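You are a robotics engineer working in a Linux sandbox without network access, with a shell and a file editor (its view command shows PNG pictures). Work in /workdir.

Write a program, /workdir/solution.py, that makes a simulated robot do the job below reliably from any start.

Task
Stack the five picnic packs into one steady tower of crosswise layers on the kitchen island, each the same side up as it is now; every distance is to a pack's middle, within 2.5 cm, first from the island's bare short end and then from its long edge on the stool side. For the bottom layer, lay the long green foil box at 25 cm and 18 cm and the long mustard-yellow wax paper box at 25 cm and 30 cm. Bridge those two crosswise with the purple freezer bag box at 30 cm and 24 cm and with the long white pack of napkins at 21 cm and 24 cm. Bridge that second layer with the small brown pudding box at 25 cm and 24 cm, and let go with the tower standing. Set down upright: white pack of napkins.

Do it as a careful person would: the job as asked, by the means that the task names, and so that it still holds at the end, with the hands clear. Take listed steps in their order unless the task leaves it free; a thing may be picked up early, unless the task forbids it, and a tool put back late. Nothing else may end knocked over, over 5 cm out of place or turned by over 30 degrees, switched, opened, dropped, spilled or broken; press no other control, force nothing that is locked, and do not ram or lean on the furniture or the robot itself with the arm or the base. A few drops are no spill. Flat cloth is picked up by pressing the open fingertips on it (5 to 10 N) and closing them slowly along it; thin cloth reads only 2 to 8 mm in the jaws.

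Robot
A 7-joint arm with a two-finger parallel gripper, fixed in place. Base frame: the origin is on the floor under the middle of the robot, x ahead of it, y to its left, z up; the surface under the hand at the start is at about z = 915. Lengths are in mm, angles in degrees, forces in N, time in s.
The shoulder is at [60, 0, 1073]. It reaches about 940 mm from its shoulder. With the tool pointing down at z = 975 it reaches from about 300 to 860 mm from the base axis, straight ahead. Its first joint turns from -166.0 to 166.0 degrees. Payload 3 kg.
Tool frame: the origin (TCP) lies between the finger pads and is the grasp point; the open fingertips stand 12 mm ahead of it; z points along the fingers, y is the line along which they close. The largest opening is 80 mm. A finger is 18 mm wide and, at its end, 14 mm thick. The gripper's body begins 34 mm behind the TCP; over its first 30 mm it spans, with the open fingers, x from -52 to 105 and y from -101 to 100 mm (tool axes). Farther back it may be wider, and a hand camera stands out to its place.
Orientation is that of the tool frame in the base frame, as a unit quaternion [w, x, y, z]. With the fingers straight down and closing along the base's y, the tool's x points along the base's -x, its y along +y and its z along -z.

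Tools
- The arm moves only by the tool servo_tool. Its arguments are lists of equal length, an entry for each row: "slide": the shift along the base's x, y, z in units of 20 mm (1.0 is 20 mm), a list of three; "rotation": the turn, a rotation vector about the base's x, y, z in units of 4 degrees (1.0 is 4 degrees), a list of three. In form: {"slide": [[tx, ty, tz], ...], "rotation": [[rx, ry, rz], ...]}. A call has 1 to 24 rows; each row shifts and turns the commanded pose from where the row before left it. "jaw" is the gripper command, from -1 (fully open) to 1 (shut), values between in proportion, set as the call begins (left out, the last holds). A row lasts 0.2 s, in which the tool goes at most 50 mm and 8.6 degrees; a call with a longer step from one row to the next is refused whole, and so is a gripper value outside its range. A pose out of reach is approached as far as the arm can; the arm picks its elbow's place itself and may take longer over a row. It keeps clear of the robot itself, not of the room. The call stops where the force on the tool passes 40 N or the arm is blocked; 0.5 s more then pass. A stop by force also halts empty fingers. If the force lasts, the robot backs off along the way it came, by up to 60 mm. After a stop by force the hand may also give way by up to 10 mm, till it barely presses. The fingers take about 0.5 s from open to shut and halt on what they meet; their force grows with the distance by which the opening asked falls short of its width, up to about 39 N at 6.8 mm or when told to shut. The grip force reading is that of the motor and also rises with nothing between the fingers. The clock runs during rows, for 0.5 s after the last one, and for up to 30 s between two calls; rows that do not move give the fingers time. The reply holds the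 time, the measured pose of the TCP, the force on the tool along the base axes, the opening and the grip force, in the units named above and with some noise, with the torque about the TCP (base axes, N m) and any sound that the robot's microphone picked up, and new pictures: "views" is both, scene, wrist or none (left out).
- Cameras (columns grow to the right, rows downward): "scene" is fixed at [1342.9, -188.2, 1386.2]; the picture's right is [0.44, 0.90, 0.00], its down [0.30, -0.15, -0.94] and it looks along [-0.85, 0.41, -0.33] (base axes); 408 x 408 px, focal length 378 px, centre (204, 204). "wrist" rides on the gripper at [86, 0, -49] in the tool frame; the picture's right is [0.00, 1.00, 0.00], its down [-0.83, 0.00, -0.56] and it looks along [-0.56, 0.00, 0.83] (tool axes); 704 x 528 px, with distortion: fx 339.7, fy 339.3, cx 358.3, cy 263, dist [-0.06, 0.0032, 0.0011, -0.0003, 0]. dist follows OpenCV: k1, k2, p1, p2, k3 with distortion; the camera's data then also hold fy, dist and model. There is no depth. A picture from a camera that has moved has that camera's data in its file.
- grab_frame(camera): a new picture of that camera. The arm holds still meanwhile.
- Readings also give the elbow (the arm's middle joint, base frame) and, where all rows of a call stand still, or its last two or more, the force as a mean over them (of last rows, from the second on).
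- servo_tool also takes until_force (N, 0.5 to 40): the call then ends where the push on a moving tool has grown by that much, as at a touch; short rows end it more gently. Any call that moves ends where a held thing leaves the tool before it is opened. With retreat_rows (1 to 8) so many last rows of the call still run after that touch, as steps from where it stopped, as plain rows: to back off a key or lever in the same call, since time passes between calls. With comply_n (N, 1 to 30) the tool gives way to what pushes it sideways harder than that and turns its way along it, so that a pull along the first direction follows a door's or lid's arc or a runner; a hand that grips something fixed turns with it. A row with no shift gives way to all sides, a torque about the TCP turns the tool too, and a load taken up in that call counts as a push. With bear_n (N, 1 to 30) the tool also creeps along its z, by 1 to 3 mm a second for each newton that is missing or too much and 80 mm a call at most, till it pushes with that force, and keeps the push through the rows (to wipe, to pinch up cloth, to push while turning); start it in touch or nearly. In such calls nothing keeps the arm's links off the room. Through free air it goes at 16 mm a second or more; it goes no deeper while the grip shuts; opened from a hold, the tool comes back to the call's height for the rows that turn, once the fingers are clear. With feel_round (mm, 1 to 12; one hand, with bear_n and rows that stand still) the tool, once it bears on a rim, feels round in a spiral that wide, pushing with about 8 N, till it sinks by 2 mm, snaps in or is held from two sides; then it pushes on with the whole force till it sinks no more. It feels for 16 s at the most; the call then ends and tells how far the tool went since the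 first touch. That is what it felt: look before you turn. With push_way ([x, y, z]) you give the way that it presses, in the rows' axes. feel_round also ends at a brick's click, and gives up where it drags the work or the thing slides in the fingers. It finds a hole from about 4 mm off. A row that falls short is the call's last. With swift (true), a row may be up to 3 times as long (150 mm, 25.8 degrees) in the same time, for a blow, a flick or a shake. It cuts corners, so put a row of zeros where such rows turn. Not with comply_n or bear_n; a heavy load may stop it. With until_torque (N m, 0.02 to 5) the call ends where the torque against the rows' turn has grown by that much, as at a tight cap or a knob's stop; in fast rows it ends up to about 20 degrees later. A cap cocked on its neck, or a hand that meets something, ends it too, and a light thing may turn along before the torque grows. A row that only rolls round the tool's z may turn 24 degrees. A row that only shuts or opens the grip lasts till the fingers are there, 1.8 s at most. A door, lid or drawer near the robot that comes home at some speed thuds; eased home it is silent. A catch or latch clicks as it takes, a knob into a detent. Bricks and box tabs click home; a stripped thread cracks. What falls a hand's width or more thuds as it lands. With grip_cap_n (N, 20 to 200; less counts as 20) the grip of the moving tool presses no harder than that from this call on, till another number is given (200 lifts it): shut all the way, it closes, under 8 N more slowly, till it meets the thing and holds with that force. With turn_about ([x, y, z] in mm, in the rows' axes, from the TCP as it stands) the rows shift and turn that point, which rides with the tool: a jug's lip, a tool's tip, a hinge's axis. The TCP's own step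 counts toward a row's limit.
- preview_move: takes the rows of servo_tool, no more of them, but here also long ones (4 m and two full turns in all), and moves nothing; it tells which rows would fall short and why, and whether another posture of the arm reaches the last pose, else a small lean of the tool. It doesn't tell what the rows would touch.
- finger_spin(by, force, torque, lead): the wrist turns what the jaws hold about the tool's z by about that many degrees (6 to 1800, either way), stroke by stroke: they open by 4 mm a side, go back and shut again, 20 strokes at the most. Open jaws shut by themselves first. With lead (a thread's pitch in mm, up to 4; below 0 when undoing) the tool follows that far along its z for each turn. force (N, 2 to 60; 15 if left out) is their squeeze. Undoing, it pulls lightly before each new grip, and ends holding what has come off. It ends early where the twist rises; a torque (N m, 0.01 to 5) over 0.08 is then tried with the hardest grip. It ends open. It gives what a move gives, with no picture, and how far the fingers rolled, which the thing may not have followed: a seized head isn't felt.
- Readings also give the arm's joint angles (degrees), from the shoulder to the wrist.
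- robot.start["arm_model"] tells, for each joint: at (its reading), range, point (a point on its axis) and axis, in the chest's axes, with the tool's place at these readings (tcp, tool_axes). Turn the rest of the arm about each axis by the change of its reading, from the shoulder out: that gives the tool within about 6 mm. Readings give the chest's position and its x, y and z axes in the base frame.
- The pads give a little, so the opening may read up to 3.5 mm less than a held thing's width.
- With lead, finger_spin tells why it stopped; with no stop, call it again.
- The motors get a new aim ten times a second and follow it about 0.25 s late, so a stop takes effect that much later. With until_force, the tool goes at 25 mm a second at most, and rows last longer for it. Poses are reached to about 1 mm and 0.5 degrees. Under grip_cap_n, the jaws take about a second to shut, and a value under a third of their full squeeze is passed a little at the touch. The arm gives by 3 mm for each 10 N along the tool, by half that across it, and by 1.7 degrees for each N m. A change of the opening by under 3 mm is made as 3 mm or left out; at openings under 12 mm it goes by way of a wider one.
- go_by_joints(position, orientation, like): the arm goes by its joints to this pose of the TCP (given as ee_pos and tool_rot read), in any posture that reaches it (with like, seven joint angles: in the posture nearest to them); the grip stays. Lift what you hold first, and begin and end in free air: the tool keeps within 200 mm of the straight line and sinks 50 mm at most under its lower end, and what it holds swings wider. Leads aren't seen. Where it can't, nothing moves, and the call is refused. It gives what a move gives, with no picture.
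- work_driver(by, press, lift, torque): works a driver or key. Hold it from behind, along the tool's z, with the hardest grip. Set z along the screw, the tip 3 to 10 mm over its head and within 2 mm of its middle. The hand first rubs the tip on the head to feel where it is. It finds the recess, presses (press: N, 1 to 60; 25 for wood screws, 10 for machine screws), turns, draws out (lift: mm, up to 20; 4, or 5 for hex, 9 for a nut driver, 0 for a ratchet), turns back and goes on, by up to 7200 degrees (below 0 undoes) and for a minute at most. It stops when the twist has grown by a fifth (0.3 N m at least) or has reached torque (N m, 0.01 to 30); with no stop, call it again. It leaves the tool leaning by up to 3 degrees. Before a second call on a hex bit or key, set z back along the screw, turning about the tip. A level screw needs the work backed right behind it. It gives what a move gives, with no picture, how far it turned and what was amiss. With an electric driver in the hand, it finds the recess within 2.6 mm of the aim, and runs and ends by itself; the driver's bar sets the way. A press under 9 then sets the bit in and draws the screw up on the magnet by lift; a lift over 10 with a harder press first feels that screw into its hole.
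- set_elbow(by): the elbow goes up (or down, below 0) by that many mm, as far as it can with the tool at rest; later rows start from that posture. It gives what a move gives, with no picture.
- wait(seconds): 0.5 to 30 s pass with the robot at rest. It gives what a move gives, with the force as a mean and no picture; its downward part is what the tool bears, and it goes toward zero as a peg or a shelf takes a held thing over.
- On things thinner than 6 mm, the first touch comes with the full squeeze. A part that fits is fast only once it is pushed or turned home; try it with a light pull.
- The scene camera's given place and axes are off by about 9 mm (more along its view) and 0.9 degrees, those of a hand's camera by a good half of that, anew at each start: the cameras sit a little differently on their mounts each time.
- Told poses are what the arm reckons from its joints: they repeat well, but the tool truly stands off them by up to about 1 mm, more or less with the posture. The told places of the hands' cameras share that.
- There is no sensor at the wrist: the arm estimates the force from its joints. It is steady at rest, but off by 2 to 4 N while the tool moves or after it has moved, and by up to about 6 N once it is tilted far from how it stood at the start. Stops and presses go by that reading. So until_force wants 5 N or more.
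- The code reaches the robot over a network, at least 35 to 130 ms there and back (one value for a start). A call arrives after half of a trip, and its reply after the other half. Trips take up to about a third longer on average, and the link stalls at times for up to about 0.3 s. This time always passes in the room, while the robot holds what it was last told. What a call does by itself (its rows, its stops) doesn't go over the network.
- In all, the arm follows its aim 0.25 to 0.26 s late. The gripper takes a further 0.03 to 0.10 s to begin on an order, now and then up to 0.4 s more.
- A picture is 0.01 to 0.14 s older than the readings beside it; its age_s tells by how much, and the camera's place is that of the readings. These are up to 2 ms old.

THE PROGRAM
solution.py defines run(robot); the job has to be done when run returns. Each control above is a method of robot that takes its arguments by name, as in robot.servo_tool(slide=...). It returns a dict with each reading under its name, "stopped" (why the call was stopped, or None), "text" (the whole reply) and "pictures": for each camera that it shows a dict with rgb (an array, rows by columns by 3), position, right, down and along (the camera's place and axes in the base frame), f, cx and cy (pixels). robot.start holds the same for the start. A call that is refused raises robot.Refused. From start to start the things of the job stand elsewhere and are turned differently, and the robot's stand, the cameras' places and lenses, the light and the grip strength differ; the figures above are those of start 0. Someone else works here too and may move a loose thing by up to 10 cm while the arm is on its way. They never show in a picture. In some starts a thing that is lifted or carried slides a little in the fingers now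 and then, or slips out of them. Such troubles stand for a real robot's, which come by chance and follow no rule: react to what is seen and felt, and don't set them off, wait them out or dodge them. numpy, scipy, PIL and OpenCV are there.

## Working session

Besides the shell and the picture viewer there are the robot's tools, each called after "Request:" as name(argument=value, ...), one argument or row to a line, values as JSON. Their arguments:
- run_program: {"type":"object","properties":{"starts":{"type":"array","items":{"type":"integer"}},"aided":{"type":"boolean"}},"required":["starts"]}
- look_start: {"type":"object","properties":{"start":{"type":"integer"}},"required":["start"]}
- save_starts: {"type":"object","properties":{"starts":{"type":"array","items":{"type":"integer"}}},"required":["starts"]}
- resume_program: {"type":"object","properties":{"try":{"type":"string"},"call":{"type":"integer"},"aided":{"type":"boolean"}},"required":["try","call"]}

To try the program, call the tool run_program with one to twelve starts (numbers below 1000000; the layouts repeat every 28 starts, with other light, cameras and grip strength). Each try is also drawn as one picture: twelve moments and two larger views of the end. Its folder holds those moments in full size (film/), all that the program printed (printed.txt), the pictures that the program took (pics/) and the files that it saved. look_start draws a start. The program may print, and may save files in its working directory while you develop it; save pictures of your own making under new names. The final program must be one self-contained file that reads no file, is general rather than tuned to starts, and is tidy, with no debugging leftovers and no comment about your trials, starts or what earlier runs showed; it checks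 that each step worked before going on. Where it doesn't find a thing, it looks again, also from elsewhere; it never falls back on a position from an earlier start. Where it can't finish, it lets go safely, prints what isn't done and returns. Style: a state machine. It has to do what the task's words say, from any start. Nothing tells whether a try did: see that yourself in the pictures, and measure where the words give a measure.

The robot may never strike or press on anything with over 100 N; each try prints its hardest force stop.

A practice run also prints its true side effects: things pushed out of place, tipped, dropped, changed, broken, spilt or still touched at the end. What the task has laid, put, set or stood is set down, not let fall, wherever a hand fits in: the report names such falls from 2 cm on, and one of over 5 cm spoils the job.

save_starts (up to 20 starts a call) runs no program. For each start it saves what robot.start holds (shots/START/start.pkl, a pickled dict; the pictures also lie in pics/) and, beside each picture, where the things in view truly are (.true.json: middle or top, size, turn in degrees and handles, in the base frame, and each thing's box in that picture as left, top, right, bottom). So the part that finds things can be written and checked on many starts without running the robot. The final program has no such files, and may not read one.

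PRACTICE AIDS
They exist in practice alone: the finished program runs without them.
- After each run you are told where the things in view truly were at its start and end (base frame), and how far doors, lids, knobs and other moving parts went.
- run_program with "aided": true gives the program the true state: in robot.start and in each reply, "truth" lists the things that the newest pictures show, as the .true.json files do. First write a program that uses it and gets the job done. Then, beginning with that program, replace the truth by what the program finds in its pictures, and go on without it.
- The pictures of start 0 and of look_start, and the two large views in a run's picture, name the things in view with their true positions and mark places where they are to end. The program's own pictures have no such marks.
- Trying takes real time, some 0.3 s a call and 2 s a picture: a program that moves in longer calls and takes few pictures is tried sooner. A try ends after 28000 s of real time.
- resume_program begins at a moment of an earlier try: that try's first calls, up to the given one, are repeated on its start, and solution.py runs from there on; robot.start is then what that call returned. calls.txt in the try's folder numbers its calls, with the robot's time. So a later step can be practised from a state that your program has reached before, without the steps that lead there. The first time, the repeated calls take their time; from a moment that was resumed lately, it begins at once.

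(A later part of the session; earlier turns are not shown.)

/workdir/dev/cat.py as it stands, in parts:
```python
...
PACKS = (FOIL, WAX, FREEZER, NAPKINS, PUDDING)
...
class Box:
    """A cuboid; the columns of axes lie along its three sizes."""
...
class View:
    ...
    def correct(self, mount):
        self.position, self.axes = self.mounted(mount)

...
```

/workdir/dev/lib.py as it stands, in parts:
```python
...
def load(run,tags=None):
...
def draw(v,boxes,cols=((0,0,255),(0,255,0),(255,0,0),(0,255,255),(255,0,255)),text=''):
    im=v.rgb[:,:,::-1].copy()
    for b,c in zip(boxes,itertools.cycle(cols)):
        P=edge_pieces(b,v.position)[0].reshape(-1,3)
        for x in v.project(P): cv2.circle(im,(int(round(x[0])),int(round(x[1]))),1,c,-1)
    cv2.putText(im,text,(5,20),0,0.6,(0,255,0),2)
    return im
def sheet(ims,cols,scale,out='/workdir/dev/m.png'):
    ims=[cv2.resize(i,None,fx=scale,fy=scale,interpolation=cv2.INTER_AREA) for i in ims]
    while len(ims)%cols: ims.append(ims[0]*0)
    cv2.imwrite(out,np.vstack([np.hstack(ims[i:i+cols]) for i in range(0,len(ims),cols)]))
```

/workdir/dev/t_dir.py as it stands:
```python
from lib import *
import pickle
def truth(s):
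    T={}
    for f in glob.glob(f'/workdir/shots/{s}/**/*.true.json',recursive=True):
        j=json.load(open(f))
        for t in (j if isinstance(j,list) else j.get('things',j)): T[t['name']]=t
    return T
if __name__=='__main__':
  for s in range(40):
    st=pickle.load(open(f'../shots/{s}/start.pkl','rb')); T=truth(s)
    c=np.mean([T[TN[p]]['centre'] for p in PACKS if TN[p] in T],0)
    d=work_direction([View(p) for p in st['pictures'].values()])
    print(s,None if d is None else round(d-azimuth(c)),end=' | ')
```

```bash
cd /workdir && cat src/g_arm.py src/h_job.py dev/hook.py dev/build.sh
```

```text
# ---------------------------------------------------------------- the arm

class Arm:
    def __init__(self, robot):
        self.robot = robot
        self.mount = np.zeros(6)
        self.note(robot.start)

    def note(self, reply):
        axes = Rotation.from_quat(np.roll(reply["tool_rot"], -1)).as_matrix()
        self.pose = Pose(np.array(reply["ee_pos"], float), axes)
        self.opening, self.squeeze = reply["gripper_width"], reply["grasp_force"]
        return reply

    def stand(self, rows, **options):
        still = [[0.0, 0.0, 0.0]] * rows
        return self.note(self.robot.servo_tool(slide=still, rotation=still, **options))

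    def set_jaws(self, opening):
        self.stand(4, jaw=float(np.clip(1 - 2 * opening / FULL_OPENING, -1, 1)))

    def look(self):
        view = View(self.stand(1, views="wrist")["pictures"]["wrist"])
        view.correct(self.mount)
        view.blank_fingers(self.pose, self.opening)
        return view

    def follow(self, path, step, spin=7.0, **options):
        """Pass through the poses at so many mm and degrees a row; False if the tool stops short."""
        positions = np.vstack([self.pose.position, path.position])
        turns = Rotation.from_matrix(np.vstack([self.pose.axes[None], path.axes.reshape(-1, 3, 3)]))
        angles = np.degrees((turns[1:] * turns[:-1].inv()).magnitude())
        rows = np.maximum(np.linalg.norm(np.diff(positions, axis=0), axis=1) / step, angles / spin)
        marks = np.concatenate([[0.0], np.cumsum(rows + 1e-6)])
        times = np.linspace(0, marks[-1], int(marks[-1]) + 2)[1:]
        for part in np.array_split(times, -(-len(times) // 24)):
            points = np.column_stack([np.interp(part, marks, column) for column in positions.T])
            frames = Rotation.concatenate([Rotation.from_matrix(self.pose.axes), Slerp(marks, turns)(part)])
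            reply = self.note(self.robot.servo_tool(
                slide=(np.diff(points, axis=0, prepend=[self.pose.position]) / 20).tolist(),
                rotation=((frames[1:] * frames[:-1].inv()).as_rotvec(degrees=True) / 4).tolist(), **options))
            missed = np.degrees(Rotation.from_matrix(frames[-1].as_matrix().T @ self.pose.axes).magnitude())
            if reply["stopped"] or np.linalg.norm(self.pose.position - points[-1]) > 5 or missed > 1.5:
                return False
        return True

    def travel(self, goal, height):
        """Go round the shoulder to a pose, at this height as far as the arm's reach allows."""
        start = self.pose
        share = np.linspace(0, 1, 15)

        def blend(value):
            return value(start) + share * (value(goal) - value(start))

        swing = azimuth(start.position) + share * wrap(azimuth(goal.position) - azimuth(start.position))
        radius = blend(lambda pose: np.linalg.norm((pose.position - SHOULDER)[:2]))
        lowest = blend(lambda pose: pose.position[2])
        leans = Rotation.from_matrix([tool_axes(azimuth(pose.position) + pose.twist).T @ pose.axes
                                      for pose in (start, goal)])
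        positions = SHOULDER + radius[:, None] * way(swing)
        positions[:, 2] = np.maximum(lowest, height)
        path = Pose(positions, tool_axes(swing + blend(lambda pose: pose.twist)) @ Slerp((0, 1), leans)(share).as_matrix())
        for _ in range(25):
            positions[:, 2] = np.maximum(positions[:, 2] - 10 * ~path.in_reach, lowest)
        return self.follow(Pose(np.vstack([positions, goal.position]), np.vstack([path.axes, [goal.axes]])), 36)


def camera_at(eye, heading, tilt):
    axes = tool_axes(heading, tilt)
    return Pose(eye - axes @ CAMERA_IN_TOOL, axes)


def survey_poses(direction):
    """Six looks over the work area and back at the island's corner."""
    looks = ((-25, 480, 465, 0, -15), (0, 480, 465, 0, -15), (25, 480, 465, 0, -15),
             (30, 380, 415, 70, -25), (5, 330, 485, 0, -30), (-25, 380, 415, -60, -25))
    foot = np.array([*SHOULDER[:2], COUNTER_HEIGHT])
    return [camera_at(foot + radius * way(direction + swing) + height * UP, direction + swing + twist, tilt)
            for swing, radius, height, twist, tilt in looks]


def viewpoint(target, twist=0.0, back=40.0):
    """A pose that looks down on the target from at least so far back, as steeply as is in reach."""
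    heading, height = azimuth(target) + twist, 320.0
    for distance in np.concatenate([np.arange(back, 450, 15), np.arange(back, -200, -15)]):
        pose = camera_at(target + height * UP - distance * way(heading), heading,
                         np.clip(np.degrees(np.arctan2(distance, height)) - 25, -30, 15))
        if pose.in_reach:
            return pose
    return survey_poses(azimuth(target))[1]


# ---------------------------------------------------------------- the job

class Job:
    """The state machine: each state is a method that returns the next state, or None at the end."""
    MOST_VISITS = {"survey": 4, "search": 20, "approach": 45, "review": 5}

    def __init__(self, robot):
        self.robot = robot
        self.arm = Arm(robot)
        self.scene = None
        self.move = None
        self.holding = False
        self.fallen = set()
        self.misses = 0
        self.set_downs = Counter()
        self.visits = Counter()
        self.stiffness = [5.7]

    def run(self):
        state = self.survey
        while state:
            name = state.__name__
            self.visits[name] += 1
            if self.visits[name] > self.MOST_VISITS.get(name, 200):
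                state = self.give_up
            try:
                state = state()
            except self.robot.Refused as refusal:
                print("Refused:", refusal)
                state = None if state == self.give_up else self.give_up

    # Helpers

    def travel(self, pose):
        tops = [box.top for box in self.scene.boxes.values()] if self.scene else []
        return self.arm.travel(pose, max(tops + [COUNTER_HEIGHT + 100]) + 80)

    def look_from(self, poses):
        self.arm.set_jaws(FULL_OPENING)
        views = []
        for pose in poses:
            self.travel(pose)
            views.append(self.arm.look())
        return views

    def stacked(self):
        """The packs in their places; one that is easy to set right is held to a closer measure."""
        scene = self.scene
        return [pack for pack in PACKS if pack not in scene.unsure and scene.in_place(
            pack, 12 if scene.upon(pack) or self.set_downs[pack] > 2 else 6)]

    def withdraw(self):
        """Open the fingers and draw them back clear of the pack."""
        self.arm.set_jaws(self.move.opening)
        self.holding = False
        self.arm.follow(self.arm.pose.backed(HOVER - 15), 8)

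    # States

    def survey(self):
        """Look over the island, calibrate the camera, and find the edges and the packs."""
        direction = work_direction([View(picture) for picture in self.robot.start["pictures"].values()])
        direction = azimuth(self.arm.pose.position) if direction is None else direction
        direction += (0, 15, -40, 50)[self.visits["survey"] - 1]
        views = self.look_from(survey_poses(direction))
        centre = np.array([*SHOULDER[:2], COUNTER_HEIGHT]) + 500 * way(direction)
        calibration = calibrate(views, centre)
        if calibration is None:
            return self.survey
        mount, centre[2] = calibration
        for view in views:
            view.correct(mount)
        island = find_island(views, centre)
        if island is None:
            return self.survey
        self.arm.mount = mount
        self.scene = Scene(island, Palette(stone_tint(views, island)))
        for pack in (FREEZER, WAX, FOIL, PUDDING, NAPKINS):
            self.scene.find(pack, views, fallen=False)
        return self.inspect

    def search(self):
        """Look for the packs that are missing: round their last place, then over the whole island."""
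        scene = self.scene
        pack = next(pack for pack in PACKS if pack in scene.unsure)
        if pack in scene.boxes and self.misses % 2 == 0:
            poses = [viewpoint(scene.boxes[pack].centre, twist, back)
                     for twist, back in ((-60, 130), (0, 20), (70, 130))]
        else:
            poses = survey_poses(azimuth(scene.island.point(400, 380)) + (0, -25, 25)[self.misses // 2 % 3])
        views = self.look_from(poses)
        scene.refresh(views)
        for missing in [missing for missing in PACKS if missing in scene.unsure]:
            scene.find(missing, views, fallen=missing in self.fallen or self.misses > 0)
        self.misses = self.misses + 1 if pack in scene.unsure else 0
        self.fallen &= scene.unsure
        return self.give_up if self.misses > 5 else self.inspect

    def inspect(self):
        """Look down on the pack that is next."""
        if self.scene.unsure:
            return self.search
        waiting = [pack for pack in PACKS if pack not in self.stacked()]
        if not waiting:
            return self.review
        self.scene.refresh(self.look_from([viewpoint(self.scene.boxes[waiting[0]].centre)]))
        return self.plan

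    def plan(self):
        stacked = self.stacked()
        if self.scene.unsure or len(stacked) == len(PACKS):
            return self.inspect
        self.move = plan_step(self.scene, next(pack for pack in PACKS if pack not in stacked), stacked)
        return self.approach if self.move else self.give_up

    def approach(self):
        """Bring the open hand over the pack and see that it is still where it was."""
        move, scene = self.move, self.scene
        self.arm.set_jaws(move.opening)
        if not self.travel(move.start.holder(move.grasp).backed(HOVER)):
            return self.inspect
        sighting = scene.fit(move.pack, move.start, [self.arm.look()])
        if sighting.refuted or sighting.sides is None:
            scene.unsure.add(move.pack)
            return self.search
        length = move.start.axes[:, move.start.level_axes[0]]
        shift = sighting.box.centre - move.start.centre
        seen = sighting.box.moved(-(shift @ length) * length)
        if abs(shift @ length) > 10 or np.abs(seen.corners - move.start.corners).max() > 5:
            scene.record(move.pack, sighting.box)
            return self.inspect
        move.start = seen
        return self.grip

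    def grip(self):
        """Go down round the pack and close on it just firmly enough."""
        move, arm = self.move, self.arm
        tool = move.start.holder(move.grasp)
        if arm.follow(tool.backed(HOVER - 25), 8) and arm.follow(tool, 3, until_force=10):
            stiffness = np.median(self.stiffness)
            for _ in range(2):
                pinch = move.pack.squeeze / stiffness
                arm.set_jaws(move.width - JAW_PLAY - pinch)
                if arm.opening > move.width + 2 or arm.squeeze < 2:
                    break
                stiffness = np.clip(arm.squeeze / pinch, 3, 9)
                if arm.squeeze > 0.7 * move.pack.squeeze:
                    self.stiffness += [stiffness] * 2
                    self.holding = True
                    return self.carry
                arm.set_jaws(move.width + 5)
        self.withdraw()
        self.scene.unsure.add(move.pack)
        return self.search

    def carry(self):
        move, arm = self.move, self.arm
        arrived = arm.follow(move.route[0], 8) and arm.follow(move.route, 16, 5.0)
        if arm.squeeze < 0.3 * move.pack.squeeze:
            return self.lost_grip
        return self.set_down if arrived else self.lost_grip

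    def set_down(self):
        """Lower the pack till it is borne, and let go."""
        move, arm = self.move, self.arm
        tool = move.end.holder(move.grasp)
        touched = np.inf
        for _ in range(4):
            if arm.pose.position[2] > tool.position[2] + 20:
                free = arm.follow(tool.shifted(14 * UP), 2.5, until_force=6)
            else:
                free = True
            free = free and arm.follow(tool.shifted(-8 * UP), 1.3, until_force=6)
            height = arm.pose.position[2]
            if arm.squeeze < 0.3 * move.pack.squeeze:
                return self.lost_grip
            if free or height < tool.position[2] + 4 or height > touched - 3:
                break
            touched = height
        self.withdraw()
        self.set_downs[move.pack] += 1
        self.scene.record(move.pack, move.end)
        return self.check

    def check(self):
        """See how the pack stands that has just been set down."""
        self.scene.refresh(self.look_from([viewpoint(self.move.end.centre)]))
        return self.inspect

    def lost_grip(self):
        """The pack has left the fingers: get clear, and expect it under the hand."""
        move, arm = self.move, self.arm
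        axes = arm.pose.axes @ move.grasp.axes.T
        self.scene.boxes[move.pack] = below = Box(move.pack.size, arm.pose.position - axes @ move.grasp.position, axes)
        below.centre[2] += self.scene.island.height - below.bottom
        print(f"The {move.pack.name} slipped out of the fingers.")
        self.withdraw()
        self.fallen.add(move.pack)
        self.scene.unsure.add(move.pack)
        return self.search

    def review(self):
        """Look at the whole tower from two sides, which also leaves the hand clear of it."""
        top = self.scene.island.goal(PUDDING).centre
        self.scene.refresh(self.look_from([viewpoint(top - 40 * UP, twist, 90) for twist in (-30, 60)]))
        if len(self.stacked()) < len(PACKS):
            return self.inspect
        print("The tower stands.")
        return None

    def give_up(self):
        stacked = self.stacked() if self.scene else []
        print("Not in the tower:", ", ".join(pack.name for pack in PACKS if pack not in stacked) or "none")
        if self.holding:
            self.arm.follow(self.arm.pose.shifted(-200 * UP), 2, until_force=6)
            self.withdraw()
        self.travel(survey_poses(azimuth(self.arm.pose.position))[1])
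        return None


def run(robot):
    Job(robot).run()


# ---- development only
import json as _json, pickle as _pickle, time as _time
_TN=dict(zip(PACKS,['aluminum foil box','wax paper box','freezer bags box','pack of napkins','pudding box']))
_LOG=[]; _T={}; _state=['']; _job=[None]; _trace=open('trace.txt','w',buffering=1)
def _say(*a): print(*a,file=_trace)
_note=Arm.note
def _n(self,reply):
    for t in reply.get('truth') or []: _T[t['name']]=t
    self.time=reply['time_s']; self.force=reply['contact_force']; self.joints=reply['joint angles']
    if reply['stopped']: _say('   stop',reply['time_s'],reply['stopped'][:70],reply['ee_pos'],reply['contact_force'],reply['gripper_width'],reply['grasp_force'])
    return _note(self,reply)
Arm.note=_n
_look=Arm.look
def _l(self):
    v=_look(self); j=_job[0]
    q=np.roll(Rotation.from_matrix(self.pose.axes).as_quat(),1).tolist()
    _LOG.append(dict(tag=_state[0],pos=v.told_position.tolist(),t=self.time,ee=self.pose.position.tolist(),q=q,width=self.opening,truth=dict(_T),mount=list(self.mount),
        boxes={p.name:[b.centre.tolist(),b.axes.tolist(),p in j.scene.unsure] for p,b in j.scene.boxes.items()} if j.scene else {}))
    _json.dump(_LOG,open('log.json','w')); return v
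Arm.look=_l
_follow=Arm.follow
def _f(self,path,*a,**k):
    ok=_follow(self,path,*a,**k)
    if not ok: _say('   short',np.round(self.pose.position-path.position.reshape(-1,3)[-1],1),self.joints)
    return ok
Arm.follow=_f
def _uv(j,b): return f"uv{np.round(j.scene.island.measure(b.centre),1)} z{b.centre[2]-915:.0f} yaw{wrap(b.yaw-j.scene.island.heading+45,180)-45:.1f} up{b.vertical}"
_fit=Scene.fit
def _ft(self,pack,box,views,*a,**k):
    s=_fit(self,pack,box,views,*a,**k); f=lambda x:'--' if x is None else f'{x:.2f}'
    t=_T.get(_TN[pack]); e=''
    if t and s.clear: e='err'+str(np.round((s.box.centre-t['centre'])@s.box.axes,1))
    if s.sides or s.ends: _say('      fit',pack.name[:7],len(views),_uv(_job[0],s.box),'moved',round(float(np.linalg.norm(s.box.centre-box.centre)),1),f(s.sides),f(s.ends),e)
    return s
Scene.fit=_ft
def _wrap(name):
    f=getattr(Job,name)
    def g(self):
        _job[0]=self; _state[0]=name; t0=_time.process_time(); _say(name,self.arm.time,'pic',len(_LOG))
        r=f(self); m=self.move
        if name=='survey' and self.scene:
            _json.dump([self.scene.island.corner.tolist(),float(self.scene.island.heading)],open('island.json','w')); _say('   mount',np.round(self.arm.mount,2),self.scene.island)
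        if name=='plan' and m and r==self.approach:
            t=m.start.holder(m.grasp); e=m.end.holder(m.grasp)
            _say(f"   move {m.pack.name} {_uv(self,m.start)} -> {_uv(self,m.end)} grasp{np.round(m.grasp.position)} tilt{np.degrees(np.arccos(min(1,-t.axes[2,2]))):.0f} twist{t.twist:.0f}>{e.twist:.0f} open{m.opening} cost{m.cost:.1f} cpu{_time.process_time()-t0:.1f}")
        if name=='grip': _say('   grip',self.arm.opening,self.arm.squeeze,np.round(self.stiffness[-1],1))
        if name=='lost_grip': _say('   lost at',_uv(self,self.scene.boxes[m.pack]),'tool z',round(_LOG[-1]['ee'][2]))
        if r is None:
            print('t',self.arm.time,dict(self.visits))
        return r
    g.__name__=name; setattr(Job,name,g)
for _name in 'survey search inspect plan approach grip carry set_down check lost_grip review give_up'.split(): _wrap(_name)
#!/bin/bash
cd /workdir; if [ "$1" = final ]; then cat src/*.py > solution.py; else cat src/*.py dev/hook.py > solution.py; fi; python -m py_compile solution.py && wc -l solution.py
```

```bash
cd /workdir && cat dev/lib.py dev/t_plan.py && sed -n 1,80p runs/010_start18/trace.txt | cut -c1-200; ls runs/010_start18
```

```text
import json,glob,sys,time,os
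import numpy as np,cv2
np.set_printoptions(suppress=True,precision=2,linewidth=170)
src=''.join(open(f).read() for f in sorted(glob.glob('/workdir/src/*.py')))
import types
S=types.ModuleType('S'); sys.modules['S']=S
exec(compile(src,'sol','exec'),S.__dict__)
open('/workdir/dev/cat.py','w').write(src)
globals().update({k:v for k,v in S.__dict__.items() if not k.startswith('__')})
TN=dict(zip(PACKS,['aluminum foil box','wax paper box','freezer bags box','pack of napkins','pudding box']))
def quat(q): return Rotation.from_quat([*q[1:],q[0]]).as_matrix()
def pic(f):
    p=json.load(open(f[:-4]+'.json')); p['rgb']=cv2.imread(f)[:,:,::-1].copy(); return p
def load(run,tags=None):
    L=json.load(open(run+'/log.json')); fs=sorted(glob.glob(run+'/pics/*_wrist.png'))[1:]
    poss=np.array([json.load(open(f[:-4]+'.json'))['position'] for f in fs]); out=[]; k=0
    for e in L:
        while np.abs(poss[k]-e['pos']).max()>1e-3: k+=1
        f=fs[k]; k+=1
        if tags and not any(e['tag'].startswith(t) for t in tags): continue
        v=View(pic(f)); v.blank_fingers(Pose(np.array(e['ee']),quat(e['q'])),e['width']); v.e=e; v.file=f; out.append(v)
    return out
def tbox(t):
    b=Box(t['size'],t['centre'],turn(UP,t['yaw']))
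    if abs(t['centre'][2]-915-t['size'][2]/2)<1: b.centre[2]=915+t['size'][2]/2
    return b
def tisland(T):
    t=T['island end'];h=t['yaw']+180
    return Island(np.array(t['top'])-370*way(h)-330*way(h-90),h)
RUNS=sorted(r for r in glob.glob('/workdir/runs/*') if os.path.exists(r+'/log.json'))
def centre_of(views):
    c=np.mean([v.position for v in views],0); c=c+120*way(bearing(c)); c[2]=915; return c
def draw(v,boxes,cols=((0,0,255),(0,255,0),(255,0,0),(0,255,255),(255,0,255)),text=''):
    im=v.rgb[:,:,::-1].copy()
    for b,c in zip(boxes,itertools.cycle(cols)):
        P=edge_pieces(b,v.position)[0].reshape(-1,3)
        for x in v.project(P): cv2.circle(im,(int(round(x[0])),int(round(x[1]))),1,c,-1)
    cv2.putText(im,text,(5,20),0,0.6,(0,255,0),2)
    return im
def sheet(ims,cols,scale,out='/workdir/dev/m.png'):
    ims=[cv2.resize(i,None,fx=scale,fy=scale,interpolation=cv2.INTER_AREA) for i in ims]
    while len(ims)%cols: ims.append(ims[0]*0)
    cv2.imwrite(out,np.vstack([np.hstack(ims[i:i+cols]) for i in range(0,len(ims),cols)]))
from lib import *
from t_dir import truth
for s in (map(int,sys.argv[1:]) if len(sys.argv)>1 else range(28)):
    T=truth(s); I=tisland(T); sc=Scene(I,None)
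    for p in PACKS: sc.record(p,tbox(T[TN[p]]))
    line=f'{s:2d}'; t0=time.time()
    for k in range(12):
        st=[p for p in PACKS if sc.in_place(p,6)]
        if len(st)==5: break
        p=next(p for p in PACKS if p not in st); m=plan_step(sc,p,st)
        if not m: line+=' FAIL '+p.name; break
        t=m.start.holder(m.grasp); e=m.end.holder(m.grasp)
        sc.record(m.pack,m.end)
        L=np.linalg.norm(np.diff(m.route.position[:,:2],axis=0),axis=1).sum()
        line+=f" |{m.pack.name[:3]}{'' if sc.in_place(m.pack,6) else '*'+str(I.measure(m.end.centre).round().astype(int))} o{m.grasp.position[0]:.0f} d{m.start.half[2]-m.grasp.position[2]:.0f} t{np.degrees(np.arccos(min(1,-t.axes[2,2]))):.0f} s{m.opening-m.width:.0f} w{t.twist:.0f}>{e.twist:.0f} h{m.route.position[:,2].max()-t.position[2]:.0f}"
    print(line,round(time.time()-t0,1))
survey 0.0 pic 0
      fit freezer 6 uv[521.4 473.5] z38 yaw-90.2 up2 moved 2.6 0.71 0.68 err[-0.7 -1.1  0.5]
      fit freezer 6 uv[496.3 473.3] z38 yaw-111.0 up2 moved 29.7 0.15 0.39 
      fit freezer 6 uv[536.8 473.6] z38 yaw-77.9 up2 moved 28.2 0.29 0.35 
      fit wax pap 6 uv[587.8 323.3] z22 yaw-0.3 up2 moved 1.7 1.12 1.22 err[ 3.7 -0.7  0.5]
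      fit wax pap 6 uv[519.6 323.1] z22 yaw-0.1 up2 moved 29.9 0.76 -0.04 
      fit wax pap 6 uv[492.3 323.4] z22 yaw-3.4 up2 moved 23.6 0.45 -0.08 
      fit foil bo 6 uv[568.8 132.9] z25 yaw-0.3 up2 moved 21.7 1.04 1.10 err[ 2.8 -0.7  0. ]
      fit foil bo 6 uv[568.8 124.6] z25 yaw3.8 up2 moved 62.6 0.49 0.94 
      fit foil bo 6 uv[465.9 130.2] z25 yaw-3.1 up2 moved 21.9 0.53 -0.09 
      fit pudding 6 uv[460.5 454.6] z36 yaw-90.2 up2 moved 0.9 0.79 0.70 err[-0.5 -2.4  0. ]
      fit pudding 6 uv[460.9 454.7] z36 yaw-90.1 up2 moved 1.8 0.79 0.70 err[-0.6 -2.7  0. ]
      fit pudding 6 uv[460.7 455. ] z36 yaw-90.4 up2 moved 1.1 0.78 0.70 err[-0.9 -2.5  0. ]
      fit pack of 6 uv[295.5 544.2] z38 yaw-1.2 up2 moved 2.9 0.79 0.67 err[1.8 0.9 0.5]
      fit pack of 6 uv[ 74.6 744.4] z38 yaw-108.1 up2 moved 5.8 0.19 0.05 
      fit pack of 6 uv[108.5 734.4] z38 yaw40.7 up2 moved 10.0 0.20 0.04 
   mount [ 1.000e-02 -2.900e-01  7.800e-01  1.850e+00 -1.890e+00  1.153e+01] Island(corner=array([150.94473043, 192.48035837, 915.        ]), heading=np.float64(45.3231615926057))
inspect 22.8 pic 6
      fit wax pap 1 uv[587.  323.3] z22 yaw-0.3 up2 moved 0.8 1.20 1.19 err[ 3.  -0.7  0.5]
      fit foil bo 1 uv[568.1 132.2] z25 yaw-0.3 up2 moved 1.0 1.31 1.27 err[2.1 0.1 0. ]
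plan 37.0 pic 7
   move foil box uv[568.1 132.2] z25 yaw-0.3 up2 -> uv[250. 180.] z25 yaw0.0 up2 grasp[0. 0. 1.] tilt0 twist4>14 open74.0 cost0.3 cpu0.4
approach 37.0 pic 7
      fit foil bo 1 uv[568.1 132.2] z25 yaw-0.3 up2 moved 0.0 1.30 1.18 err[2.1 0.1 0. ]
grip 42.0 pic 8
   grip 49.2 15.6 5.6
carry 49.2 pic 8
set_down 55.1 pic 8
   stop 58.0 stopped in row 11: the force on the tool changed by as much as was ask [455.1, 243.7, 941.0] [0.0, 0.6, -1.8] 49.2 15.2
   short [0.4 0.  8. ] [13.0, -2.7, 18.8, 143.1, 1.4, 39.4, -14.5]
check 61.9 pic 8
      fit foil bo 1 uv[250.1 180.7] z25 yaw-0.3 up2 moved 0.7 1.35 1.31 err[ 1.1 -0.8  0. ]
inspect 66.4 pic 9
      fit wax pap 1 uv[586.5 323.3] z22 yaw-0.3 up2 moved 0.5 1.22 1.29 err[ 2.4 -0.7  0.5]
      fit pudding 1 uv[460.6 454.4] z36 yaw-87.7 up2 moved 0.4 0.96 0.69 err[-0.4 -2.4  0. ]
plan 72.2 pic 10
   move wax paper box uv[586.5 323.3] z22 yaw-0.3 up2 -> uv[240. 420.] z22 yaw-0.3 up2 grasp[-128.    0.   24.] tilt0 twist21>48 open69.0 cost14.1 cpu1.1
approach 72.2 pic 10
      fit wax pap 1 uv[586.6 322.6] z22 yaw-0.3 up2 moved 0.7 1.28 1.36 err[ 2.5 -0.   0.5]
grip 78.2 pic 11
   grip 44.2 15.6 5.4
carry 85.3 pic 11
set_down 92.6 pic 11
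   stop 95.1 stopped in row 9: the force on the tool changed by as much as was aske [527.8, -21.7, 962.0] [0.6, 0.1, 0.5] 44.2 15.1
   short [-0.  1.  9.] [-8.9, -4.3, 6.3, 141.4, 0.4, 42.9, -48.0]
check 99.0 pic 11
      fit wax pap 1 uv[241.9 418.8] z22 yaw0.2 up2 moved 2.2 1.36 1.39 err[ 2.  -0.6  0.5]
      fit foil bo 1 uv[247.8 180.7] z25 yaw-0.3 up2 moved 2.3 1.29 1.36 err[-1.2 -0.7  0. ]
      fit pack of 1 uv[292.4 543.8] z38 yaw-0.7 up2 moved 3.1 0.83 0.37 err[-1.2  1.3  0.5]
inspect 103.7 pic 12
      fit wax pap 1 uv[241.9 418.8] z22 yaw0.2 up2 moved 0.0 1.36 1.41 err[ 2.  -0.6  0.5]
      fit foil bo 1 uv[247.8 180.7] z25 yaw-0.3 up2 moved 0.0 1.27 1.36 err[-1.2 -0.7  0. ]
      fit pack of 1 uv[291.8 543.5] z38 yaw-0.6 up2 moved 0.7 0.83 0.35 err[-1.8  1.6  0.5]
plan 107.0 pic 13
   move wax paper box uv[241.9 418.8] z22 yaw0.2 up2 -> uv[250. 300.] z22 yaw0.0 up2 grasp[24.  0.  4.] tilt0 twist37>26 open69.0 cost5.7 cpu0.4
approach 107.0 pic 13
      fit wax pap 1 uv[241.8 418.8] z22 yaw0.2 up2 moved 0.1 1.35 0.99 err[ 1.9 -0.6  0.5]
grip 112.5 pic 14
   grip 44.2 17.8 6.2
carry 119.7 pic 14
set_down 122.9 pic 14
   stop 126.1 stopped in row 13: the force on the tool changed by as much as was ask [556.8, 176.7, 939.8] [-0.2, -0.2, 0.6] 44.2 17.6
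   short [-0.1  0.3  6.8] [1.4, 7.4, 18.3, 130.8, -3.5, 42.2, -23.3]
check 130.0 pic 14
      fit wax pap 1 uv[250. 300.] z22 yaw0.0 up2 moved 0.0 1.40 1.39 err[1.7 0.2 0.5]
      fit foil bo 1 uv[248.7 181. ] z25 yaw-0.1 up2 moved 0.9 1.25 1.35 err[-0.3 -1.   0. ]
inspect 134.5 pic 15
      fit freezer 1 uv[521.4 473.4] z38 yaw-89.8 up2 moved 0.1 1.26 1.25 err[-0.6 -1.1  0.5]
      fit wax pap 1 uv[256.4 291.1] z22 yaw0.8 up2 moved 10.9 -- 0.55 
      fit pudding 1 uv[460.2 454.7] z36 yaw-90.3 up2 moved 0.5 0.92 0.72 err[-0.6 -2.   0. ]
      fit pack of 1 uv[311.5 543.6] z38 yaw-0.5 up2 moved 19.7 0.86 0.11 
plan 139.1 pic 16
inspect 139.1 pic 16
search 139.1 pic 16
      fit freezer 1 uv[521.4 473.4] z38 yaw-89.8 up2 moved 0.1 1.39 1.42 err[-0.6 -1.1  0.5]
      fit wax pap 2 uv[249.  300.7] z22 yaw0.4 up2 moved 1.2 1.32 1.25 err[ 0.7 -0.5  0.5]
      fit pudding 2 uv[460.2 454.6] z36 yaw-90.3 up2 moved 0.0 0.93 0.81 err[-0.5 -2.   0. ]
      fit pack of 3 uv[296.1 545.8] z38 yaw0.1 up2 moved 4.9 1.05 0.80 err[ 2.5 -0.7  0.5]
      fit pack of 3 uv[296.3 545.8] z38 yaw0.2 up2 moved 0.6 1.04 0.78 err[ 2.7 -0.7  0.5]
      fit pack of 3 uv[173.2 741.4] z38 yaw18.5 up2 moved 39.8 0.11 0.38 
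calls.txt
film
film.png
island.json
log.json
pics
printed.txt
solution.py
trace.txt
```

```bash
cd /workdir && python - <<'E'
import pickle, numpy as np
s=pickle.load(open('shots/18/start.pkl','rb'))
print(s.keys())
import pprint; pprint.pprint(s['arm_model'])
print(s['joint angles'])
E
cat runs/010_start20/trace.txt | cut -c1-180 | sed -n 1,110p
```

```text
dict_keys(['stopped', 'text', 'time_s', 'ee_pos', 'tool_rot', 'contact_force', 'moment', 'gripper_width', 'grasp_force', 'joint angles', 'elbow', 'chest position', 'chest axes', 'pictures', 'arm_model'])
{'at': [7.04, -35.46, 4.43, 129.29, 2.47, 86.02, 10.41],
 'axis': [[0.0, 0.0, 1.0],
          [-0.1226, 0.9925, 0.0],
          [-0.5757, -0.0711, 0.8145],
          [-0.1847, 0.9818, -0.0448],
          [0.981, 0.1814, -0.0683],
          [-0.182, 0.9833, -0.0017],
          [0.0015, -0.0015, -1.0]],
 'point': [[60.0, 0.0, 0.0],
           [60.0, 0.0, 0.0],
           [-121.9, -22.5, 257.4],
           [-56.2, -7.9, 305.1],
           [325.4, 66.4, 361.1],
           [325.4, 66.4, 361.1],
           [412.1, 82.2, 254.2]],
 'range': [[-164.0, 164.0],
           [-99.0, 99.0],
           [-164.0, 164.0],
           [6.0, 174.0],
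           [-164.0, 164.0],
           [-33.0, 179.0],
           [-209.0, 119.0]],
 'slides': [False, False, False, False, False, False, False],
 'tcp': [412.2, 82.1, 154.2],
 'tool_axes': [[-1.0, -0.0013, -0.0015],
               [-0.0013, 1.0, -0.0015],
               [0.0015, -0.0015, -1.0]]}
[7.0, -35.5, 4.4, 129.3, 2.5, 86.0, 10.4]
survey 0.0 pic 0
      fit freezer 6 uv[501.5 484.4] z38 yaw-89.5 up2 moved 2.4 0.76 0.98 err[0.8 1.6 0.5]
      fit freezer 6 uv[465.1 478.9] z38 yaw-120.4 up2 moved 22.7 0.14 0.28 
      fit freezer 6 uv[501.5 484.3] z38 yaw-89.6 up2 moved 22.3 0.75 0.98 err[0.9 1.6 0.5]
      fit wax pap 6 uv[579.1 303.7] z22 yaw-0.0 up2 moved 17.1 1.18 1.09 err[-0.2  0.7  0.5]
      fit wax pap 6 uv[540.2 303.3] z22 yaw-0.1 up2 moved 26.7 1.01 -0.08 
      fit wax pap 6 uv[466.5 303.9] z22 yaw1.0 up2 moved 24.4 0.69 -0.03 
      fit foil bo 6 uv[520.7 202.2] z25 yaw-0.0 up2 moved 2.6 1.17 1.04 err[0.4 1.1 0. ]
      fit foil bo 6 uv[520.2 202.4] z25 yaw0.1 up2 moved 51.6 1.17 1.04 err[-0.1  0.9  0. ]
      fit foil bo 6 uv[519.8 212.3] z25 yaw-5.1 up2 moved 36.5 0.40 0.80 
      fit pudding 6 uv[443.4 458.2] z36 yaw-90.1 up2 moved 1.5 0.93 0.91 err[1.  0.7 0. ]
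      fit pudding 6 uv[443. 458.] z36 yaw-89.4 up2 moved 2.8 0.94 0.91 err[1.2 1.1 0. ]
      fit pudding 6 uv[443. 458.] z36 yaw-90.0 up2 moved 2.4 0.94 0.91 err[1.2 1.2 0. ]
      fit pack of 6 uv[195.3 517.2] z38 yaw0.2 up2 moved 3.5 0.88 0.80 err[1.2 0.9 0.5]
      fit pack of 6 uv[ 90.2 747.7] z38 yaw-85.7 up2 moved 7.7 0.01 0.04 
      fit pack of 6 uv[173.4 723.8] z38 yaw-12.5 up2 moved 56.2 0.69 0.09 
   mount [-0.2   0.41 -0.05  4.52  3.59  2.72] Island(corner=array([192.55383615,  82.90648055, 915.        ]), heading=np.float64(0.03988696509552092))
inspect 23.8 pic 6
      fit wax pap 1 uv[578.4 303.1] z22 yaw-0.2 up2 moved 0.9 1.19 1.23 err[-0.8  1.2  0.5]
      fit foil bo 1 uv[519.7 202.2] z25 yaw-0.0 up2 moved 1.0 1.35 1.24 err[-0.6  1.1  0. ]
plan 35.8 pic 7
   move foil box uv[519.7 202.2] z25 yaw-0.0 up2 -> uv[250. 180.] z25 yaw0.0 up2 grasp[0. 0. 1.] tilt0 twist10>14 open74.0 cost0.2 cpu0.4
approach 35.8 pic 7
      fit foil bo 1 uv[516.2 202.2] z25 yaw-0.0 up2 moved 3.5 1.39 1.44 err[-4.1  1.   0. ]
grip 40.4 pic 8
   grip 49.1 12.4 4.4
carry 47.4 pic 8
set_down 52.4 pic 8
   stop 55.0 stopped in row 10: the force on the tool changed by as much as was ask [443.2, -96.8, 941.8] [-0.4, 2.3, -2.2] 49.1 12.7
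   short [0.5 0.1 8.8] [-14.3, -13.9, 0.2, 155.7, 0.1, 37.9, -14.4]
check 58.8 pic 8
      fit foil bo 1 uv[250.4 179.2] z25 yaw0.0 up2 moved 0.9 1.32 1.34 err[-0.9  0.9  0. ]
inspect 63.1 pic 9
      fit freezer 1 uv[501.8 484.1] z38 yaw-89.8 up2 moved 0.5 1.15 1.02 err[1.2 1.3 0.5]
      fit wax pap 1 uv[578.4 303.2] z22 yaw-0.2 up2 moved 0.0 1.25 1.34 err[-0.8  1.1  0.5]
      fit pudding 1 uv[443.4 458.1] z36 yaw-90.4 up2 moved 0.5 0.97 1.00 err[1.1 0.7 0. ]
plan 67.7 pic 10
   move wax paper box uv[578.4 303.2] z22 yaw-0.2 up2 -> uv[250. 300.] z22 yaw0.0 up2 grasp[0. 0. 4.] tilt0 twist17>30 open69.0 cost1.5 cpu0.3
approach 67.7 pic 10
      fit wax pap 1 uv[576.5 303.2] z22 yaw-0.2 up2 moved 1.9 1.46 1.53 err[-2.8  1.1  0.5]
grip 72.6 pic 11
   grip 44.2 15.0 4.1
carry 79.4 pic 11
set_down 85.5 pic 11
   stop 88.1 stopped in row 10: the force on the tool changed by as much as was ask [442.9, -217.2, 941.8] [-0.2, -0.5, -0.6] 44.2 14.5
   short [ 0.1 -0.3  8.8] [-25.3, -6.3, -4.3, 147.4, -1.1, 38.9, -28.7]
check 91.9 pic 11
      fit wax pap 1 uv[251.7 300. ] z22 yaw-0.0 up2 moved 1.7 1.40 1.41 err[-0.5  1.1  0.5]
      fit foil bo 1 uv[248.4 179.4] z25 yaw0.1 up2 moved 2.0 1.24 1.35 err[-3.   0.7  0. ]
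inspect 96.2 pic 12
      fit freezer 1 uv[501.8 484.1] z38 yaw-89.8 up2 moved 0.1 1.30 1.12 err[1.2 1.3 0.5]
      fit wax pap 1 uv[251.2 299.7] z22 yaw-0.0 up2 moved 0.6 -- 1.22 
      fit pudding 1 uv[443.4 458.2] z36 yaw-90.4 up2 moved 0.1 0.93 0.98 err[1.  0.7 0. ]
      fit pack of 1 uv[177.6 545.5] z38 yaw-0.3 up2 moved 33.4 0.42 0.40 
plan 100.6 pic 13
inspect 100.6 pic 13
search 100.6 pic 13
      fit wax pap 2 uv[251.7 300. ] z22 yaw-0.0 up2 moved 0.0 1.30 1.26 err[-0.5  1.1  0.5]
      fit pudding 1 uv[443.4 457.3] z36 yaw-90.4 up2 moved 0.9 0.97 1.01 err[1.9 0.7 0. ]
      fit pack of 3 uv[196.  517.4] z38 yaw-0.0 up2 moved 0.8 1.16 0.89 err[1.9 0.7 0.5]
      fit pack of 3 uv[196.1 517.1] z38 yaw-0.0 up2 moved 2.4 1.18 0.88 err[2.  1.  0.5]
      fit pack of 3 uv[187.  688.3] z38 yaw-49.3 up2 moved 21.5 0.09 0.03 
      fit pack of 3 uv[194.4 690.4] z38 yaw17.9 up2 moved 3.8 0.07 0.20 
inspect 112.8 pic 16
      fit freezer 1 uv[501.8 484.2] z38 yaw-89.8 up2 moved 0.1 1.30 1.16 err[1.1 1.3 0.5]
      fit wax pap 1 uv[250.  313.4] z22 yaw-1.5 up2 moved 13.6 -- 0.15 
      fit pudding 1 uv[443.4 458.1] z36 yaw-90.4 up2 moved 0.7 0.97 0.94 err[1.1 0.7 0. ]
      fit pack of 1 uv[191.7 510.1] z38 yaw-4.1 up2 moved 8.3 0.30 0.87 
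plan 118.1 pic 17
inspect 118.1 pic 17
search 118.1 pic 17
      fit foil bo 3 uv[250.1 179.4] z25 yaw0.1 up2 moved 1.7 1.28 1.30 err[-1.2  0.7  0. ]
      fit wax pap 3 uv[251.7 299.9] z22 yaw-0.0 up2 moved 0.0 1.26 1.27 err[-0.5  1.2  0.5]
      fit wax pap 3 uv[250.9 299.8] z22 yaw-0.0 up2 moved 2.0 1.26 1.25 err[-1.3  1.3  0.5]
      fit wax pap 3 uv[190.3 294.5] z22 yaw-3.9 up2 moved 9.5 0.53 0.21 err[62.3 -2.3  0.5]
      fit wax pap 3 uv[196.  300.9] z22 yaw1.9 up2 moved 31.5 0.88 -0.03 
      fit pack of 3 uv[191.5 518.9] z38 yaw0.2 up2 moved 4.9 0.70 0.68 err[-2.6 -0.8  0.5]
      fit pack of 3 uv[191.1 518.6] z38 yaw0.3 up2 moved 8.3 0.73 0.65 err[-3.  -0.5  0.5]
      fit pack of 3 uv[160.9 620.1] z38 yaw-104.8 up2 moved 14.3 0.03 -0.05 
      fit pack of 3 uv[176.7 743.4] z38 yaw18.5 up2 moved 82.5 0.33 0.28 
inspect 129.8 pic 20
      fit freezer 1 uv[501.9 484.2] z38 yaw-89.9 up2 moved 0.1 1.29 1.15 err[1.1 1.2 0.5]
      fit wax pap 1 uv[251.2 299.8] z22 yaw0.0 up2 moved 0.5 -- 1.38 
      fit pudding 1 uv[443.5 458.1] z36 yaw-90.3 up2 moved 0.0 0.95 0.95 err[1.1 0.7 0. ]
      fit pack of 1 uv[191.6 513.7] z38 yaw-2.0 up2 moved 5.2 0.21 0.85 
plan 136.1 pic 21
inspect 136.1 pic 21
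search 136.1 pic 21
      fit wax pap 2 uv[251.6 299.9] z22 yaw-0.0 up2 moved 0.1 1.30 1.24 err[-0.6  1.2  0.5]
      fit pudding 1 uv[442.6 457.6] z36 yaw-90.5 up2 moved 1.0 1.06 1.04 err[1.6 1.5 0. ]
      fit pack of 3 uv[195.1 517.5] z38 yaw0.0 up2 moved 3.9 1.16 0.91 err[1.1 0.5 0.5]
      fit pack of 3 uv[194.6 517.3] z38 yaw0.0 up2 moved 0.9 1.18 0.96 err[0.5 0.7 0.5]
      fit pack of 3 uv[185.2 691.8] z38 yaw-51.0 up2 moved 20.0 0.09 0.04 
      fit pack of 3 uv[185.8 691.4] z38 yaw26.1 up2 moved 8.1 0.12 0.16 
inspect 148.7 pic 24
      fit freezer 1 uv[501.9 484.2] z38 yaw-89.9 up2 moved 0.1 1.29 1.14 err[1.  1.2 0.5]
      fit wax pap 1 uv[251.8 299.9] z22 yaw-0.0 up2 moved 0.2 -- 1.09 
      fit pudding 1 uv[443.6 458.4] z36 yaw-90.3 up2 moved 1.2 0.96 0.99 err[0.9 0.6 0. ]
      fit pack of 1 uv[192.1 513.9] z38 yaw-1.8 up2 moved 4.2 0.25 0.84 
plan 155.5 pic 25
inspect 155.5 pic 25
search 155.5 pic 25
      fit wax pap 2 uv[251.6 299.9] z22 yaw-0.0 up2 moved 0.0 1.30 1.26 err[-0.7  1.2  0.5]
      fit pudding 1 uv[442.2 457.6] z36 yaw-89.4 up2 moved 1.6 0.99 1.02 err[1.6 1.9 0. ]
      fit pack of 3 uv[195.6 517.3] z38 yaw0.0 up2 moved 1.0 1.19 0.89 err[1.5 0.7 0.5]
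      fit pack of 3 uv[196.1 517.1] z38 yaw-0.0 up2 moved 2.3 1.20 0.86 err[2.  0.9 0.5]
      fit pack of 3 uv[186.2 688.1] z38 yaw-49.3 up2 moved 22.1 0.08 0.02 
      fit pack of 3 uv[193.8 689.7] z38 yaw18.2 up2 moved 4.3 0.07 0.19 
inspect 167.6 pic 28
      fit freezer 1 uv[501.9 484.3] z38 yaw-89.8 up2 moved 0.0 1.30 1.14 err[1.  1.2 0.5]
```

```bash
cd /workdir/dev && cat > t_show.py <<'E'
from lib import *
run=sys.argv[1]; idx=[int(a) for a in sys.argv[2:]]
V=load(run); ims=[]
for i in idx:
    v=V[i]; v.correct(np.array(v.e['mount']))
    B=[Box(p.size,v.e['boxes'][p.name][0],np.array(v.e['boxes'][p.name][1])) for p in PACKS if p.name in v.e['boxes']]
    ims.append(draw(v,B,text=f"{i} {v.e['tag']} t{v.e['t']}"))
sheet(ims,min(len(ims),2 if len(ims)<5 else 3),1.0 if len(ims)<5 else 0.75)
E
python t_show.py ../runs/010_start20 12 16 20 17
```

```text
(no output)
```

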